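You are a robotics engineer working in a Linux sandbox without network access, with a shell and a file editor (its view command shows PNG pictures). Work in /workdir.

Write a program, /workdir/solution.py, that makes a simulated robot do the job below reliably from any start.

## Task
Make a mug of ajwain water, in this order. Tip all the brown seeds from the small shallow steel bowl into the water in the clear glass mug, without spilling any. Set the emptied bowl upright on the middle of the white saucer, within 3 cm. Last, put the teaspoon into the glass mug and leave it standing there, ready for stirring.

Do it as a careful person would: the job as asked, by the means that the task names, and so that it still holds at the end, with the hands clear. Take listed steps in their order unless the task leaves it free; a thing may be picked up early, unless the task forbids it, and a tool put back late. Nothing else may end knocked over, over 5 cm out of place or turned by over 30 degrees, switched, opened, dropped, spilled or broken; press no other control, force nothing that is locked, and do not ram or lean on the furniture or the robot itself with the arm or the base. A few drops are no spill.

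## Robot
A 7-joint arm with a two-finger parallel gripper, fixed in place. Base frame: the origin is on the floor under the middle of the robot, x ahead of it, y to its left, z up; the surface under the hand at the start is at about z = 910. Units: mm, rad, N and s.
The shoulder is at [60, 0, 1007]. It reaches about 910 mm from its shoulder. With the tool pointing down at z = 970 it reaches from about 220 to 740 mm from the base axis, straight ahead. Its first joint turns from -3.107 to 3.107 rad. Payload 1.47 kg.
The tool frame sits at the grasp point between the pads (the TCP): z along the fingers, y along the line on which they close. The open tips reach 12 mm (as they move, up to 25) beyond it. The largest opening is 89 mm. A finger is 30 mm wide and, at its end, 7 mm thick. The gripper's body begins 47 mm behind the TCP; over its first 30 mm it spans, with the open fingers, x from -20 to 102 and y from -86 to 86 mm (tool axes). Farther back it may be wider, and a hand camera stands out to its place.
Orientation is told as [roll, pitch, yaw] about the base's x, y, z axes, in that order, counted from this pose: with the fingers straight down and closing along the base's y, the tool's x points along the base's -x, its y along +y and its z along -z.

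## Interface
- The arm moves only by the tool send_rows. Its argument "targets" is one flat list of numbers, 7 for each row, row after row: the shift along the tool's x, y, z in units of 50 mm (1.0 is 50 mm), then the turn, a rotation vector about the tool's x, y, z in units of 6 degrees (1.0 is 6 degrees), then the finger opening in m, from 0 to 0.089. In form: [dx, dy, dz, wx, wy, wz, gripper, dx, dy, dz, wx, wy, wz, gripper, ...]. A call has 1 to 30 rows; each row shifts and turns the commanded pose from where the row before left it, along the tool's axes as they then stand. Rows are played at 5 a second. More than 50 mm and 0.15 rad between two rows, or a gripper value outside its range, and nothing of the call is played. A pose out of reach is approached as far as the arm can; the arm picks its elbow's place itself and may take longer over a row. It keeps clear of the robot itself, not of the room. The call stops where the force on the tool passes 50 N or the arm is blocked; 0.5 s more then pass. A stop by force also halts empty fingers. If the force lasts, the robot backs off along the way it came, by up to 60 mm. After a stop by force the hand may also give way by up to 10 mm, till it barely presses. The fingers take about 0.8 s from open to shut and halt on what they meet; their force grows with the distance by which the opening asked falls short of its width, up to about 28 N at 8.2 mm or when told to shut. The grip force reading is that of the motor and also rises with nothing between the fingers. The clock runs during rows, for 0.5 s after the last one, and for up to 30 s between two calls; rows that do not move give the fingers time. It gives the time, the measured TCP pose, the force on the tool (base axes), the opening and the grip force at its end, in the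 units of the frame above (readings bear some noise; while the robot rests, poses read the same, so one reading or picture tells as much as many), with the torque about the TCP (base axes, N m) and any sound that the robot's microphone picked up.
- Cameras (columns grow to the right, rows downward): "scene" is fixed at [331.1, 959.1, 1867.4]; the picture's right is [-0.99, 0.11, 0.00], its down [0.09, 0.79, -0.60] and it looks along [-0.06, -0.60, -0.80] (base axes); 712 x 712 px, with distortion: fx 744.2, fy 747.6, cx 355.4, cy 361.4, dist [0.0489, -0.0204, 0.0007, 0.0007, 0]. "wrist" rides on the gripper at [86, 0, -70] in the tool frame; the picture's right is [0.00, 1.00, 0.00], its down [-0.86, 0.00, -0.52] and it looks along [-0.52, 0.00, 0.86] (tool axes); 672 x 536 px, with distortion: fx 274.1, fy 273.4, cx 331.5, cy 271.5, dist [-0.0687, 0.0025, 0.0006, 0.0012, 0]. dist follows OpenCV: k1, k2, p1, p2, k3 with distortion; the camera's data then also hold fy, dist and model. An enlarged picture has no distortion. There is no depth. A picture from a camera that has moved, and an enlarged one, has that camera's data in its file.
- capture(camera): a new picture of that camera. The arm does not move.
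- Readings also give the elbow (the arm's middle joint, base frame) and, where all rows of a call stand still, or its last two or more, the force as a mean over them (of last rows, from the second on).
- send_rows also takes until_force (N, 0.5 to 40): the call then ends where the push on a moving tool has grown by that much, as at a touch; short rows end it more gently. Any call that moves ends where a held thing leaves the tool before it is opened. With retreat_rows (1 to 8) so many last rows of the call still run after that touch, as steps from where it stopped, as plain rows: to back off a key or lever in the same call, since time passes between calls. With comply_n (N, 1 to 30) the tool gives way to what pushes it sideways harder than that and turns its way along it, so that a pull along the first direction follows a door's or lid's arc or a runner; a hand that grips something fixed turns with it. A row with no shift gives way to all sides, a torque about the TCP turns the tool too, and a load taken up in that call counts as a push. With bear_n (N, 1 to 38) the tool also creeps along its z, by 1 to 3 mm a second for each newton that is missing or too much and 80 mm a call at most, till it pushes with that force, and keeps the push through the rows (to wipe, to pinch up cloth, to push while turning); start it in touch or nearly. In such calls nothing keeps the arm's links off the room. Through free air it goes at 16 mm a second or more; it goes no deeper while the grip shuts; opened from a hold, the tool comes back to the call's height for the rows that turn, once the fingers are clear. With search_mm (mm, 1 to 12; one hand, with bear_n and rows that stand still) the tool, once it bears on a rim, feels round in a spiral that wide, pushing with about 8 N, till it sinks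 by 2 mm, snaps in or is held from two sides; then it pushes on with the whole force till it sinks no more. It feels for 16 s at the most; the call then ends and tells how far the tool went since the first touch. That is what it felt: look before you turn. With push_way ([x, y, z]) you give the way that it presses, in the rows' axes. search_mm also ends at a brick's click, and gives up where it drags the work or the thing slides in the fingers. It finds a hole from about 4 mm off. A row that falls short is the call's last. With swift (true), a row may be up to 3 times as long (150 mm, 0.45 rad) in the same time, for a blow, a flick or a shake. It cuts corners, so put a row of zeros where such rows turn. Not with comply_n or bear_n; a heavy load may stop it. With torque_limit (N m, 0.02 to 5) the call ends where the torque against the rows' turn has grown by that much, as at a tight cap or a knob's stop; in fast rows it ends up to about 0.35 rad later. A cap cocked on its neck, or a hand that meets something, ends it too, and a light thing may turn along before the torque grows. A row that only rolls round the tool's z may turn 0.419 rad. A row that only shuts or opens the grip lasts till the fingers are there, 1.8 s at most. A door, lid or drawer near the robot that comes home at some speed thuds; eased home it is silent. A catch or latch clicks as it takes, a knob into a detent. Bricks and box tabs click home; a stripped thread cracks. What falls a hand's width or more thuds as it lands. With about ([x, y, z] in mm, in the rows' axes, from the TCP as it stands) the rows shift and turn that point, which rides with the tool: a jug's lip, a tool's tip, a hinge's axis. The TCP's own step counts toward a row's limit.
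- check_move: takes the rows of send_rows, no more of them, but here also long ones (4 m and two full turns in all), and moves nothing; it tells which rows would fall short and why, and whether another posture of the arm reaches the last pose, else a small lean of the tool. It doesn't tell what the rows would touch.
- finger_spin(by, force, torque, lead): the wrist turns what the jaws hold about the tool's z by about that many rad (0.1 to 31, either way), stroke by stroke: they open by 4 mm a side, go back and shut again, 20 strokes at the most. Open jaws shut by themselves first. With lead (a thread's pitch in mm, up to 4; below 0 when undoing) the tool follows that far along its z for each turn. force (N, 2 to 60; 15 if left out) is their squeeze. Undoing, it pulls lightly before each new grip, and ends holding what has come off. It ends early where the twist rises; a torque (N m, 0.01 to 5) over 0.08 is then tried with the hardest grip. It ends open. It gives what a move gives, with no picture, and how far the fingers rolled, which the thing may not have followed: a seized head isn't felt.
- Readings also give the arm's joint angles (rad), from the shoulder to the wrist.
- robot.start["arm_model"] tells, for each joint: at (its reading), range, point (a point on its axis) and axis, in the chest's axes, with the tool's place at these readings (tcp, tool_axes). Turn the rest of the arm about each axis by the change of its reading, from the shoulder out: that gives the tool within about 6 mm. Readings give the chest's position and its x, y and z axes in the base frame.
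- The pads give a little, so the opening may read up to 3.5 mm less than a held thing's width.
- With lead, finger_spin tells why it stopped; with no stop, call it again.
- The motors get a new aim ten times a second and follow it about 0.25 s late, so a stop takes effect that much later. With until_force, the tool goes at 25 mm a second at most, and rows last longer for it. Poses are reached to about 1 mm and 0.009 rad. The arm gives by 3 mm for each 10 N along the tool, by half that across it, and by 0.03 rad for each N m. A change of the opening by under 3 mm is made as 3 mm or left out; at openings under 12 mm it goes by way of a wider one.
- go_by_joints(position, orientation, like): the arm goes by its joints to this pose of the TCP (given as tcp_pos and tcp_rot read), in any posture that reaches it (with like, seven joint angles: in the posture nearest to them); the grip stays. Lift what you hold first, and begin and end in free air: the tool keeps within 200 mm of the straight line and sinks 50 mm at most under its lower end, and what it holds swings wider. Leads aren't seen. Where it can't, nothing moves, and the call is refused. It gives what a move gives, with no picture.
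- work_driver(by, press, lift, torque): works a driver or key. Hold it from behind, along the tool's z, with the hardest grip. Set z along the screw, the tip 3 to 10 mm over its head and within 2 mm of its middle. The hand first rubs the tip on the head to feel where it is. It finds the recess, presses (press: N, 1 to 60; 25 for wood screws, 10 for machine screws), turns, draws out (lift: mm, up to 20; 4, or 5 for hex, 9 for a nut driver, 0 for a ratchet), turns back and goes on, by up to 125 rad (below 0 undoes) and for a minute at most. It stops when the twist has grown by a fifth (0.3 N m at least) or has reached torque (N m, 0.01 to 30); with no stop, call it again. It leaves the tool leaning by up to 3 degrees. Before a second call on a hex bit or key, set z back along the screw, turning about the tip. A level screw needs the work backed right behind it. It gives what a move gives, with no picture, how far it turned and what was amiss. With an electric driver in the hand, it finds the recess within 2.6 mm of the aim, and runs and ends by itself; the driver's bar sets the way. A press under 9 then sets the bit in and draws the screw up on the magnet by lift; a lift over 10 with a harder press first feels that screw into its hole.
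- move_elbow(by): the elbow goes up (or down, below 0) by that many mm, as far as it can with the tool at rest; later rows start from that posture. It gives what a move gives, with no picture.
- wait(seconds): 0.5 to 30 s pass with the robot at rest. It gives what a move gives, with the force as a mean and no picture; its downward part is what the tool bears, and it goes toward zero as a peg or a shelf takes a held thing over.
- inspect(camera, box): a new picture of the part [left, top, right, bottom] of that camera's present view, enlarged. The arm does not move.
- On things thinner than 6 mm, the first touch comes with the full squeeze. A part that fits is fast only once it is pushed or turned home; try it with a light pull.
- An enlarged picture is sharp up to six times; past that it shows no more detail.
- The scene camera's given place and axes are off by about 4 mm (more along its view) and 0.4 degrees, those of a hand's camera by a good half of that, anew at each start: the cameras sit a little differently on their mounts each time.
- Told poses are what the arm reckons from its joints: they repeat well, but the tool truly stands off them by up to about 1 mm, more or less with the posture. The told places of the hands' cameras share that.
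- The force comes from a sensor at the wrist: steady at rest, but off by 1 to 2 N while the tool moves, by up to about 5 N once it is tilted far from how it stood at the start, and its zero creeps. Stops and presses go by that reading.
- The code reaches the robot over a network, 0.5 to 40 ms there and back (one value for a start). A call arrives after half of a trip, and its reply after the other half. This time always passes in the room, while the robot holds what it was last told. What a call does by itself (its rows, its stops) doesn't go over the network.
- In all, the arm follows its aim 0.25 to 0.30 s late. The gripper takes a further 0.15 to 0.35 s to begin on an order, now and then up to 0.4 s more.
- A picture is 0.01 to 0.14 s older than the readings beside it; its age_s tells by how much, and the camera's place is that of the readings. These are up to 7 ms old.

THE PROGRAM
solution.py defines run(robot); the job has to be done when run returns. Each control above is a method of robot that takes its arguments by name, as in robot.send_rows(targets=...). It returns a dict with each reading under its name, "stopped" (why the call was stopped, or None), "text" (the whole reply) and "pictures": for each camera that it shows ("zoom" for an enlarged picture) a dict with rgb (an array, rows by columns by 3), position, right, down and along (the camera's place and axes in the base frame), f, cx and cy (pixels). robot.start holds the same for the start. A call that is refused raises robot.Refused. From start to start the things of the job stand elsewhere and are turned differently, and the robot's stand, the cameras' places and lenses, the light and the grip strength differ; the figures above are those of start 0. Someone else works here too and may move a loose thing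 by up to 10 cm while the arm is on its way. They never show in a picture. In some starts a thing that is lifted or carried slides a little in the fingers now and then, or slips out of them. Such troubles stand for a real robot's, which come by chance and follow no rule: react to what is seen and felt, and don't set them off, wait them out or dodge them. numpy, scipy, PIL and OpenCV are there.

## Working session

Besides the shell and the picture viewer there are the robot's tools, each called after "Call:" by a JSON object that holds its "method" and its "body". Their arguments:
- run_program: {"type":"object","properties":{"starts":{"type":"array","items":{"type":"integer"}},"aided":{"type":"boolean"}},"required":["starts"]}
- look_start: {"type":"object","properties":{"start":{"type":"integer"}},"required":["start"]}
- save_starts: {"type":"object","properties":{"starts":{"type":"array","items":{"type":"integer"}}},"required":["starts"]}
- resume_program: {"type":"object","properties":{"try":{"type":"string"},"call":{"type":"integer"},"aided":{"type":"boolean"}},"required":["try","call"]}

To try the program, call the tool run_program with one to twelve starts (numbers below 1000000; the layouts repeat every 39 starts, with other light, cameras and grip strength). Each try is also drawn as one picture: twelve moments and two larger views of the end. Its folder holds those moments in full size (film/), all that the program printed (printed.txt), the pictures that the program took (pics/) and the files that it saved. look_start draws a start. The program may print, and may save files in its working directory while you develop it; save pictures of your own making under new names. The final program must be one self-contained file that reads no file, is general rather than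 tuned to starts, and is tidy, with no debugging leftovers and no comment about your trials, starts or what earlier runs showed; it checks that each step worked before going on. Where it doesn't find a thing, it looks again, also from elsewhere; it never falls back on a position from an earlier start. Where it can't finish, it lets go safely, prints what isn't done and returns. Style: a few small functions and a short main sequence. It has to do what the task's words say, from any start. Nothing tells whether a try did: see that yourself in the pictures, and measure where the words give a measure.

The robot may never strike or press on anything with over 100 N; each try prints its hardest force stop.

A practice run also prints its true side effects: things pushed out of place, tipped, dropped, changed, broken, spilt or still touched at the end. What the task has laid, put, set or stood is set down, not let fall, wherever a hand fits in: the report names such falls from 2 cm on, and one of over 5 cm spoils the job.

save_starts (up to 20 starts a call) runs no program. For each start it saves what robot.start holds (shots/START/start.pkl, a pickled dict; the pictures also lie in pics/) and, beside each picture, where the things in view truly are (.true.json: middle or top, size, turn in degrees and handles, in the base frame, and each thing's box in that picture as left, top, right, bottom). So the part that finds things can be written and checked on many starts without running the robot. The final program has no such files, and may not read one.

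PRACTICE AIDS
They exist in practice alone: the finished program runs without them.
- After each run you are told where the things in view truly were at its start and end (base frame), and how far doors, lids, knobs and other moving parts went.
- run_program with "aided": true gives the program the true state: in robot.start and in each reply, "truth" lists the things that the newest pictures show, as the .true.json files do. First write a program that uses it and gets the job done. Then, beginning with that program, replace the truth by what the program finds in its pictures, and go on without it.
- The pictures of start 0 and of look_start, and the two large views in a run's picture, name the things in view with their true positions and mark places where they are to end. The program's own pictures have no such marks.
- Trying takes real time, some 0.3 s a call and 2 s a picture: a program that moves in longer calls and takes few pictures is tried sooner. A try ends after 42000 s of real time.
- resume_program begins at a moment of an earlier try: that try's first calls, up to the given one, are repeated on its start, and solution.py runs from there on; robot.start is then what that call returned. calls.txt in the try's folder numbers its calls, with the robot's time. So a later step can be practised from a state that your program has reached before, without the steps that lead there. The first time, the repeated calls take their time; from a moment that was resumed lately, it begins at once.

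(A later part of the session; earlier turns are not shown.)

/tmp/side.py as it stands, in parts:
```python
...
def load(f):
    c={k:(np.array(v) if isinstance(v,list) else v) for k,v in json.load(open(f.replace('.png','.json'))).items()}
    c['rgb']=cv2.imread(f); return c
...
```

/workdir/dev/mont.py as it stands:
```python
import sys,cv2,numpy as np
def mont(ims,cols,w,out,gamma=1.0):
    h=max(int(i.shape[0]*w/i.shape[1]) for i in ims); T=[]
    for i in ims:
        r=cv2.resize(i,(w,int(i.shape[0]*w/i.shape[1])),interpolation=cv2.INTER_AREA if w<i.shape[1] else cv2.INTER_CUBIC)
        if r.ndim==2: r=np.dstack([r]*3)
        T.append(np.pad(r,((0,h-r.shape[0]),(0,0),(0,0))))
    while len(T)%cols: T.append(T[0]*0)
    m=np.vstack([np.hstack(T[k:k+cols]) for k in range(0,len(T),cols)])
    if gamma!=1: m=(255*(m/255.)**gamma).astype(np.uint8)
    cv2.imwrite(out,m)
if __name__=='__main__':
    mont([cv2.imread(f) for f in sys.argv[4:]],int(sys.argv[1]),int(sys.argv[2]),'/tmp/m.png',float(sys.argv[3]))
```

View /tmp/m.png

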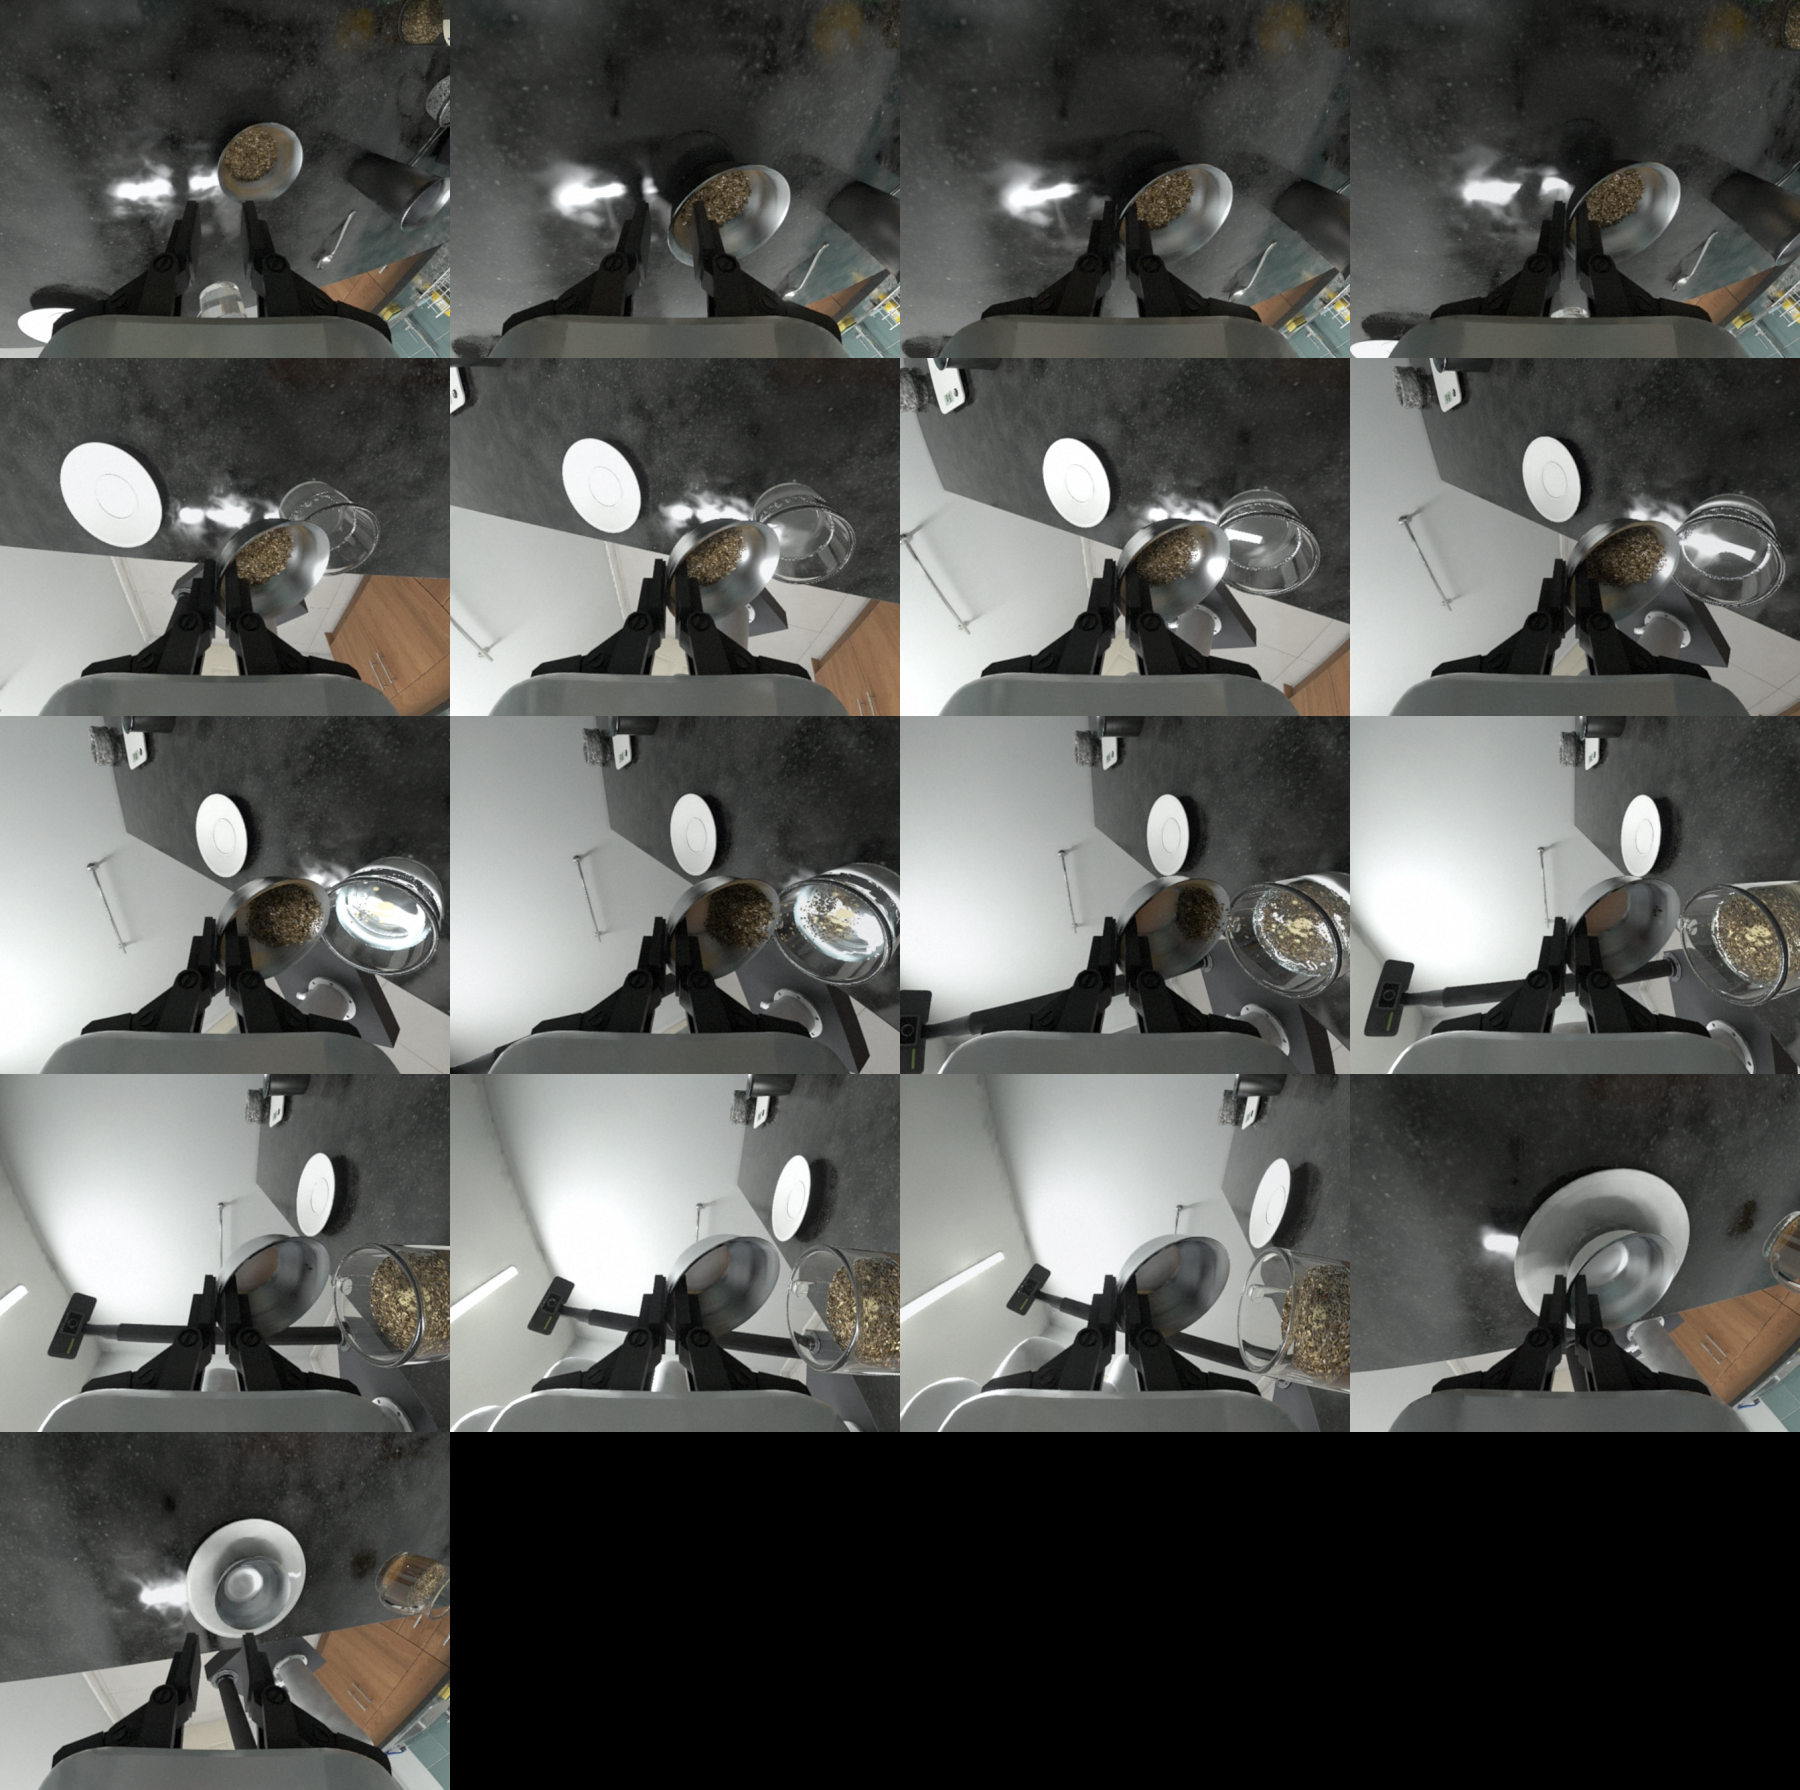

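View /tmp/m2.png

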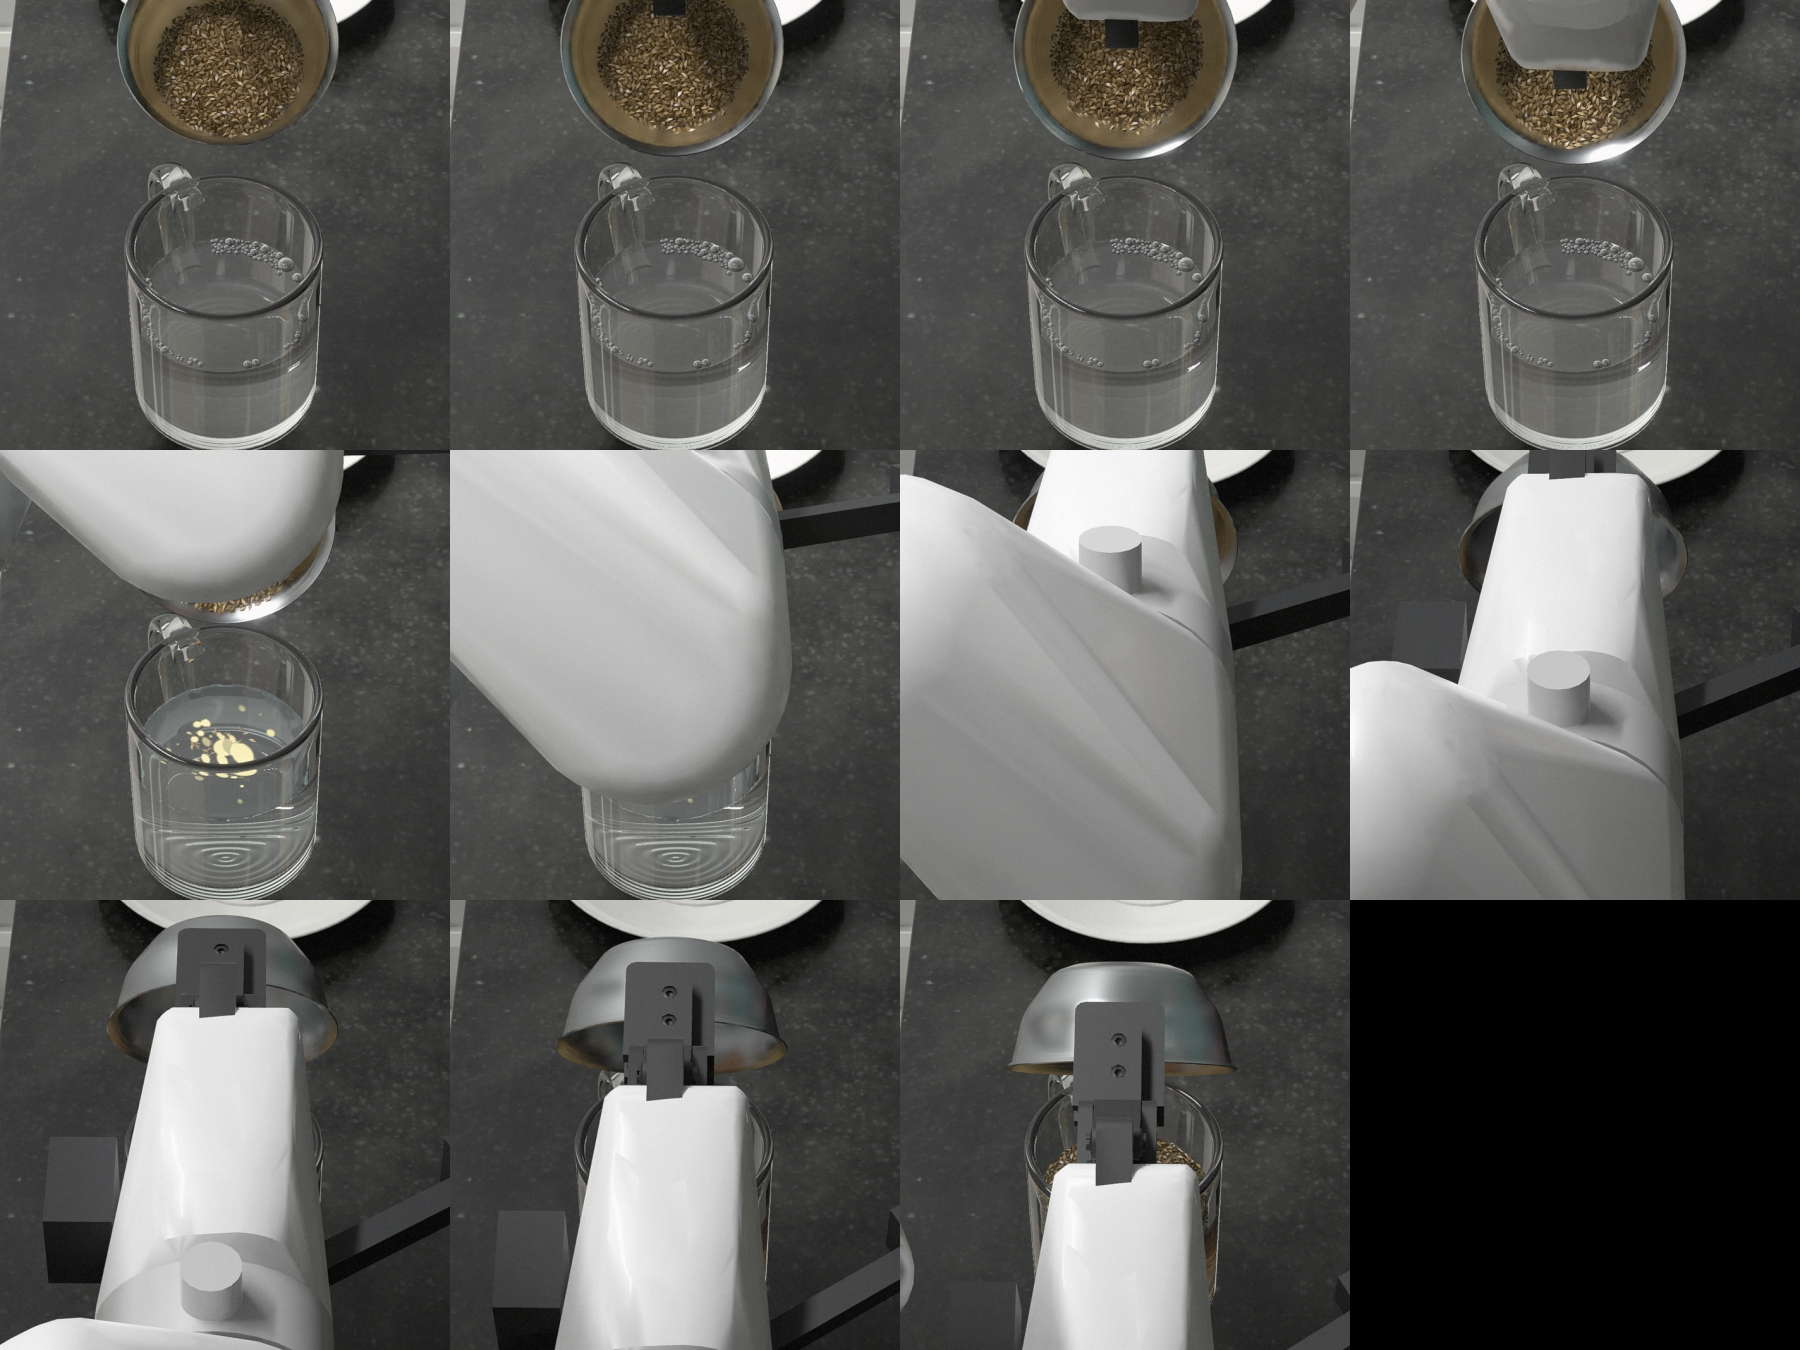

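```bash
cd /workdir; sed -n 30,48p runs/004_start15/calls.txt; cat > dev/probe4.py <<'E'
def run(robot):
    print(robot.start['text'])
E
cat dev/base.py dev/probe4.py > solution.py
```

```text
30 43.3 s send_rows
31 44.3 s wait
32 45.1 s send_rows
33 46.8 s send_rows
34 48.1 s send_rows
35 50.1 s send_rows
36 50.1 s capture
37 53.7 s send_rows
38 53.7 s capture
39 55.7 s send_rows
40 55.8 s capture
41 56.9 s send_rows
42 57.0 s capture
43 58.1 s send_rows
44 61.8 s send_rows
45 64.8 s send_rows
46 64.8 s capture
47 64.8 s inspect
48 67.4 s send_rows
```

Call:
{"method": "resume_program", "body": {"try": "004_start15", "call": 43, "aided": true}}

```text
start 15: the program ran to its end; ended at 58 s after 0 calls; force stops 0; side effects: seed bowl is still touched; picture: runs/005_start15/film.png
truly, at the start (base frame, mm): seed bowl middle [573.0, 441.0, 929.0], turned -170.0 degrees; glass mug middle [334.0, 276.0, 955.0], turned 160.0 degrees; saucer middle [165.0, 463.0, 920.0], turned 146.0 degrees; teaspoon middle [568.0, 168.0, 918.0], turned -149.0 degrees
truly, at the end (base frame, mm): seed bowl middle [569.0, 443.0, 985.0], turned -171.0 degrees; glass mug middle [334.0, 276.0, 955.0], turned 160.0 degrees; saucer middle [165.0, 463.0, 920.0], turned 146.0 degrees; teaspoon middle [568.0, 168.0, 918.0], turned -149.0 degrees; glass mug top [348.0, 271.0, 919.0], turned 160.0 degrees; black dish middle [701.0, 598.0, 917.0], turned -54.0 degrees; steel tumbler middle [675.0, 280.0, 957.0], turned -45.0 degrees; kettle switch middle [489.0, 704.0, 948.0], turned to 0.0 degrees (shut 0.0, open 14.0); ajwain jar middle [805.0, 412.0, 955.0], turned -57.0 degrees; kettle middle [547.0, 770.0, 1014.0], turned -53.0 degrees; kettle lid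 middle [530.0, 793.0, 1105.0], turned to -0.0 degrees (shut 0.0, open 82.0); tea strainer middle [781.0, 258.0, 934.0], turned 43.0 degrees; kettle base middle [528.0, 795.0, 921.0], turned -53.0 degrees; fennel jar middle [887.0, 421.0, 955.0], turned -39.0 degrees; mixer grinder middle [362.0, 882.0, 988.0], turned -20.0 degrees
truly, parts that move: kettle switch turns from 0 (shut) to 14 (open) degrees: 0 at the start, 0 to 0 on the way, 0 at the end; right counter cupboard door turns from 0 (shut) to 108 (open) degrees: 0 at the start, 0 to 0 on the way, 0 at the end; kettle lid turns from 0 (shut) to 82 (open) degrees: -0 at the start, -0 to -0 on the way, -0 at the end
time_s: 58.1
tcp_pos: [541.2, 471.3, 1013.6]
tcp_rot: [0.241, -0.002, -2.352]
contact_force: [0.0, 0.2, -0.8]
moment: [-0.01, 0.01, 0.0]
width: 6.3
finger_force: 27.7
joint angles: [0.883, 1.045, -0.093, 0.323, -0.164, 1.785, 0.012]
elbow: [241.0, 213.1, 1109.0]
out of reach, approached as far as the arm can: row 3 (row 3: the arm is stretched; short by 17.0 mm and 0.0 rad)
joints allow a turn about the tool's z of: [3.142, -3.142]
chest position: [-0.0, -0.1, 1007.0]
chest axes: [[1.0, 0.0, 0.0], [0.0, 1.0, 0.0], [0.0, 0.0, 1.0]]
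```

Call:
{"method": "resume_program", "body": {"try": "004_start15", "call": 35, "aided": true}}

```text
start 15: the program ran to its end; ended at 50 s after 0 calls; force stops 0; side effects: none; picture: runs/006_start15/film.png
truly, at the start (base frame, mm): seed bowl middle [573.0, 441.0, 929.0], turned -170.0 degrees; glass mug middle [334.0, 276.0, 955.0], turned 160.0 degrees; saucer middle [165.0, 463.0, 920.0], turned 146.0 degrees; teaspoon middle [568.0, 168.0, 918.0], turned -149.0 degrees
truly, at the end (base frame, mm): seed bowl middle [573.0, 441.0, 929.0], turned -170.0 degrees; glass mug middle [334.0, 276.0, 955.0], turned 160.0 degrees; saucer middle [165.0, 463.0, 920.0], turned 146.0 degrees; teaspoon middle [568.0, 168.0, 918.0], turned -149.0 degrees; glass mug top [348.0, 271.0, 919.0], turned 160.0 degrees; black dish middle [701.0, 598.0, 917.0], turned -54.0 degrees; kettle switch middle [489.0, 704.0, 948.0], turned to 0.0 degrees (shut 0.0, open 14.0); steel tumbler middle [675.0, 280.0, 957.0], turned -45.0 degrees; ajwain jar middle [805.0, 412.0, 955.0], turned -57.0 degrees; kettle middle [547.0, 770.0, 1014.0], turned -53.0 degrees; kettle lid middle [530.0, 793.0, 1105.0], turned to -0.0 degrees (shut 0.0, open 82.0); kettle base middle [528.0, 795.0, 921.0], turned -53.0 degrees; tea strainer middle [781.0, 258.0, 934.0], turned 43.0 degrees; mixer grinder middle [362.0, 882.0, 988.0], turned -20.0 degrees
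truly, parts that move: kettle switch turns from 0 (shut) to 14 (open) degrees: 0 at the start, 0 to 0 on the way, 0 at the end; right counter cupboard door turns from 0 (shut) to 108 (open) degrees: 0 at the start, 0 to 0 on the way, 0 at the end; kettle lid turns from 0 (shut) to 82 (open) degrees: -0 at the start, -0 to -0 on the way, -0 at the end
time_s: 50.1
tcp_pos: [528.6, 477.1, 1023.0]
tcp_rot: [0.231, 0.0, -2.361]
contact_force: [0.2, 0.2, -0.1]
moment: [-0.02, 0.02, -0.01]
width: 28.0
finger_force: 0.1
joint angles: [0.881, 1.011, 0.01, 0.354, -0.244, 1.794, 0.054]
elbow: [235.0, 214.1, 1118.0]
out of reach, approached as far as the arm can: row 5 (row 5: the arm is stretched; short by 8.0 mm and 0.017 rad)
joints allow a turn about the tool's z of: [2.967, -3.142]
chest position: [-0.0, -0.1, 1007.0]
chest axes: [[1.0, 0.0001, 0.0], [-0.0001, 1.0, 0.0], [0.0, 0.0, 1.0]]
```

```bash
cd /workdir; cat > /tmp/a.py <<'E'
import pickle,json,numpy as np
for s in range(20):
    d=pickle.load(open(f'shots/{s}/start.pkl','rb')); t=json.load(open(f'shots/{s}/pics/000_scene.true.json'))
    c=d['pictures']['scene']; aim=c['position']+c['along']*(910-c['position'][2])/c['along'][2]
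    f=lambda p:(int(np.degrees(np.arctan2(p[1],p[0]-60))),int(np.hypot(p[1],p[0]-60)))
    print(s,'aim',f(aim),'tcp',f(d['tcp_pos']),[(th['name'][-5:],)+f(th['centre']) for th in t['things'] if 'centre' in th], d['joint angles'][6])
E
python3 /tmp/a.py
```

```text
0 aim (50, 307) tcp (60, 360) [(' bowl', 36, 492), ('s mug', 60, 419), ('aucer', 82, 682), ('spoon', 4, 559)] -2.093
1 aim (26, 394) tcp (37, 270) [(' bowl', 48, 733), ('s mug', 52, 396), ('aucer', 82, 496), ('spoon', 35, 498)] -2.391
2 aim (56, 405) tcp (66, 291) [(' bowl', 36, 744), ('s mug', 69, 535), ('aucer', 92, 634), ('spoon', 10, 418)] -1.986
3 aim (71, 434) tcp (64, 361) [(' bowl', 35, 333), ('s mug', 50, 611), ('aucer', 83, 562), ('spoon', 15, 528), ('mbler', 75, 671)] -2.026
4 aim (66, 493) tcp (106, 403) [(' bowl', 43, 679), ('s mug', 65, 610), ('aucer', 96, 524), ('spoon', 27, 339)] -1.293
5 aim (38, 375) tcp (40, 343) [(' bowl', 26, 520), ('s mug', 45, 569), ('aucer', 80, 532), ('spoon', 0, 608)] -2.431
6 aim (0, 271) tcp (-14, 319) [(' bowl', 26, 620), ('s mug', 48, 458), ('aucer', 70, 332), ('spoon', -3, 608)] 2.756
7 aim (57, 321) tcp (93, 318) [(' bowl', 47, 517), ('s mug', 51, 364), ('aucer', 94, 528), ('spoon', 16, 592)] -1.501
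8 aim (42, 432) tcp (-5, 332) [(' bowl', 39, 611), ('s mug', 35, 393), ('aucer', 93, 567), ('spoon', 3, 643)] -2.604
9 aim (47, 383) tcp (33, 268) [(' bowl', 34, 358), ('s mug', 43, 629), ('aucer', 89, 535), ('spoon', 25, 615)] -2.412
10 aim (73, 587) tcp (52, 329) [(' bowl', 37, 691), ('s mug', 54, 404), ('aucer', 82, 512), ('spoon', 24, 627)] -2.234
11 aim (73, 444) tcp (89, 313) [(' bowl', 61, 615), ('s mug', 33, 427), ('aucer', 87, 482), ('spoon', 36, 555)] -1.593
12 aim (77, 467) tcp (75, 371) [(' bowl', 30, 402), ('s mug', 60, 661), ('aucer', 66, 485), ('spoon', 43, 383)] -1.824
13 aim (-31, 290) tcp (28, 337) [(' bowl', -2, 661), ('s mug', 13, 539), ('aucer', 26, 330), ('spoon', -42, 529), ('mbler', 32, 660)] -2.449
14 aim (49, 482) tcp (64, 356) [(' bowl', 33, 713), ('s mug', 48, 515), ('aucer', 75, 490), ('spoon', 19, 646)] -2.019
15 aim (64, 429) tcp (52, 280) [(' bowl', 40, 676), ('s mug', 45, 388), ('aucer', 77, 474), ('spoon', 18, 535)] -2.229
16 aim (42, 528) tcp (99, 397) [(' bowl', 31, 765), ('s mug', 54, 778), ('aucer', 69, 634), ('spoon', 32, 589)] -1.4
17 aim (-30, 347) tcp (14, 333) [(' bowl', -7, 400), ('s mug', -6, 662), ('aucer', 27, 357), ('spoon', -19, 541)] -2.45
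18 aim (0, 311) tcp (25, 265) [(' bowl', 30, 495), ('s mug', 36, 287), ('aucer', 54, 507), ('spoon', 11, 437)] -2.4
19 aim (58, 297) tcp (69, 293) [(' bowl', 47, 394), ('s mug', 51, 632), ('aucer', 86, 624), ('spoon', 16, 502)] -1.936
```

```bash
cd /workdir; grep "^t " runs/004_start15/printed.txt | tail -22 | sed 's/err.* q / q /'; python3 -c "
import pickle
for s in (6,8,18): d=pickle.load(open(f'shots/{s}/start.pkl','rb')); print(d['joint angles'],d['elbow'])"; cd runs/004_start15/film; ls; python3 ../../../dev/mont.py 2 700 0.9 09* 10*
```

```text
t 53.7 at [542.7 470.9 954. ]  q [0.881, 0.824, -0.044, 0.894, -0.216, 1.447, 0.091] None
t 55.7 at [543.9 470.3 956.5]  q [0.883, 0.819, -0.049, 0.895, -0.222, 1.443, 0.096] None
t 56.9 at [541.1 472.6 981.1]  q [0.876, 0.862, -0.038, 0.747, -0.202, 1.555, 0.068] None
t 58.1 at [ 541.1  471.3 1013.6]  q [0.883, 1.045, -0.093, 0.323, -0.164, 1.785, 0.012] None
t 61.8 at [ 275.5  342.9 1056.6]  q [1.086, -0.194, 0.051, 1.991, -0.22, 1.431, 0.393] None
t 64.8 at [ 282.1  338.4 1076.3]  q [1.047, -0.269, -0.103, 2.012, 0.082, 1.379, 0.141] None
t 67.4 at [ 289.8  328.2 1087.1]  q [1.07, -0.297, -0.271, 2.033, 0.29, 1.395, -0.021] None
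t 69.5 at [ 297.4  322.3 1092.6]  q [1.058, -0.29, -0.363, 2.04, 0.436, 1.426, -0.152] None
t 71.5 at [ 305.5  313.5 1097. ]  q [1.04, -0.257, -0.468, 2.04, 0.595, 1.503, -0.286] None
t 73.6 at [ 315.6  303.1 1098.1]  q [1.018, -0.201, -0.564, 2.037, 0.728, 1.6, -0.41] None
t 75.6 at [ 326.   292.7 1099.6]  q [0.988, -0.113, -0.654, 2.025, 0.864, 1.731, -0.527] None
t 77.7 at [ 337.   282.3 1099.7]  q [0.935, 0.014, -0.726, 2.005, 1.007, 1.908, -0.644] None
t 79.7 at [ 346.5  272.5 1098.6]  q [0.864, 0.141, -0.754, 1.991, 1.122, 2.08, -0.731] None
t 81.8 at [ 358.3  260.8 1093.8]  q [0.81, 0.305, -0.789, 1.967, 1.237, 2.285, -0.813] None
t 83.8 at [ 367.3  251.6 1086.7]  q [0.717, 0.428, -0.738, 1.963, 1.325, 2.433, -0.867] None
t 85.9 at [ 376.4  242.9 1078.2]  q [0.632, 0.546, -0.667, 1.955, 1.403, 2.569, -0.909] None
t 91.7 at [ 275.8  342.3 1057. ]  q [1.136, -0.194, 0.005, 1.99, -0.23, 1.435, 0.398] None
t 93.5 at [ 133.8  493.6 1062.1]  q [1.311, 0.213, 0.236, 1.496, -0.227, 1.607, 0.771] None
t 94.7 at [134.2 493.2 976.6]  q [1.29, 0.223, 0.241, 1.726, -0.237, 1.374, 0.805] None
t 96.1 at [134.3 493.1 972.9]  q [1.29, 0.227, 0.243, 1.731, -0.239, 1.367, 0.806] None
t 98.1 at [134.2 493.2 972.9]  q [1.29, 0.227, 0.243, 1.731, -0.239, 1.367, 0.806] None
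t 99.9 at [ 121.2  507.4 1050. ]  q [1.314, 0.262, 0.265, 1.464, -0.232, 1.597, 0.806] None
[-0.709, -0.361, 0.3, 1.534, 0.113, 1.951, 2.756] [27.0, 48.9, 1299.0]
[1.52, -0.7, -0.775, 1.452, -0.569, 2.15, -2.604] [89.1, -162.0, 1255.2]
[1.138, -0.562, -0.356, 1.649, -0.208, 2.018, -2.4] [29.0, -112.0, 1281.0]
00_0s.png
01_12s.png
02_18s.png
03_31s.png
04_37s.png
05_50s.png
06_56s.png
07_67s.png
08_74s.png
09_86s.png
10_92s.png
11_100s.png
```

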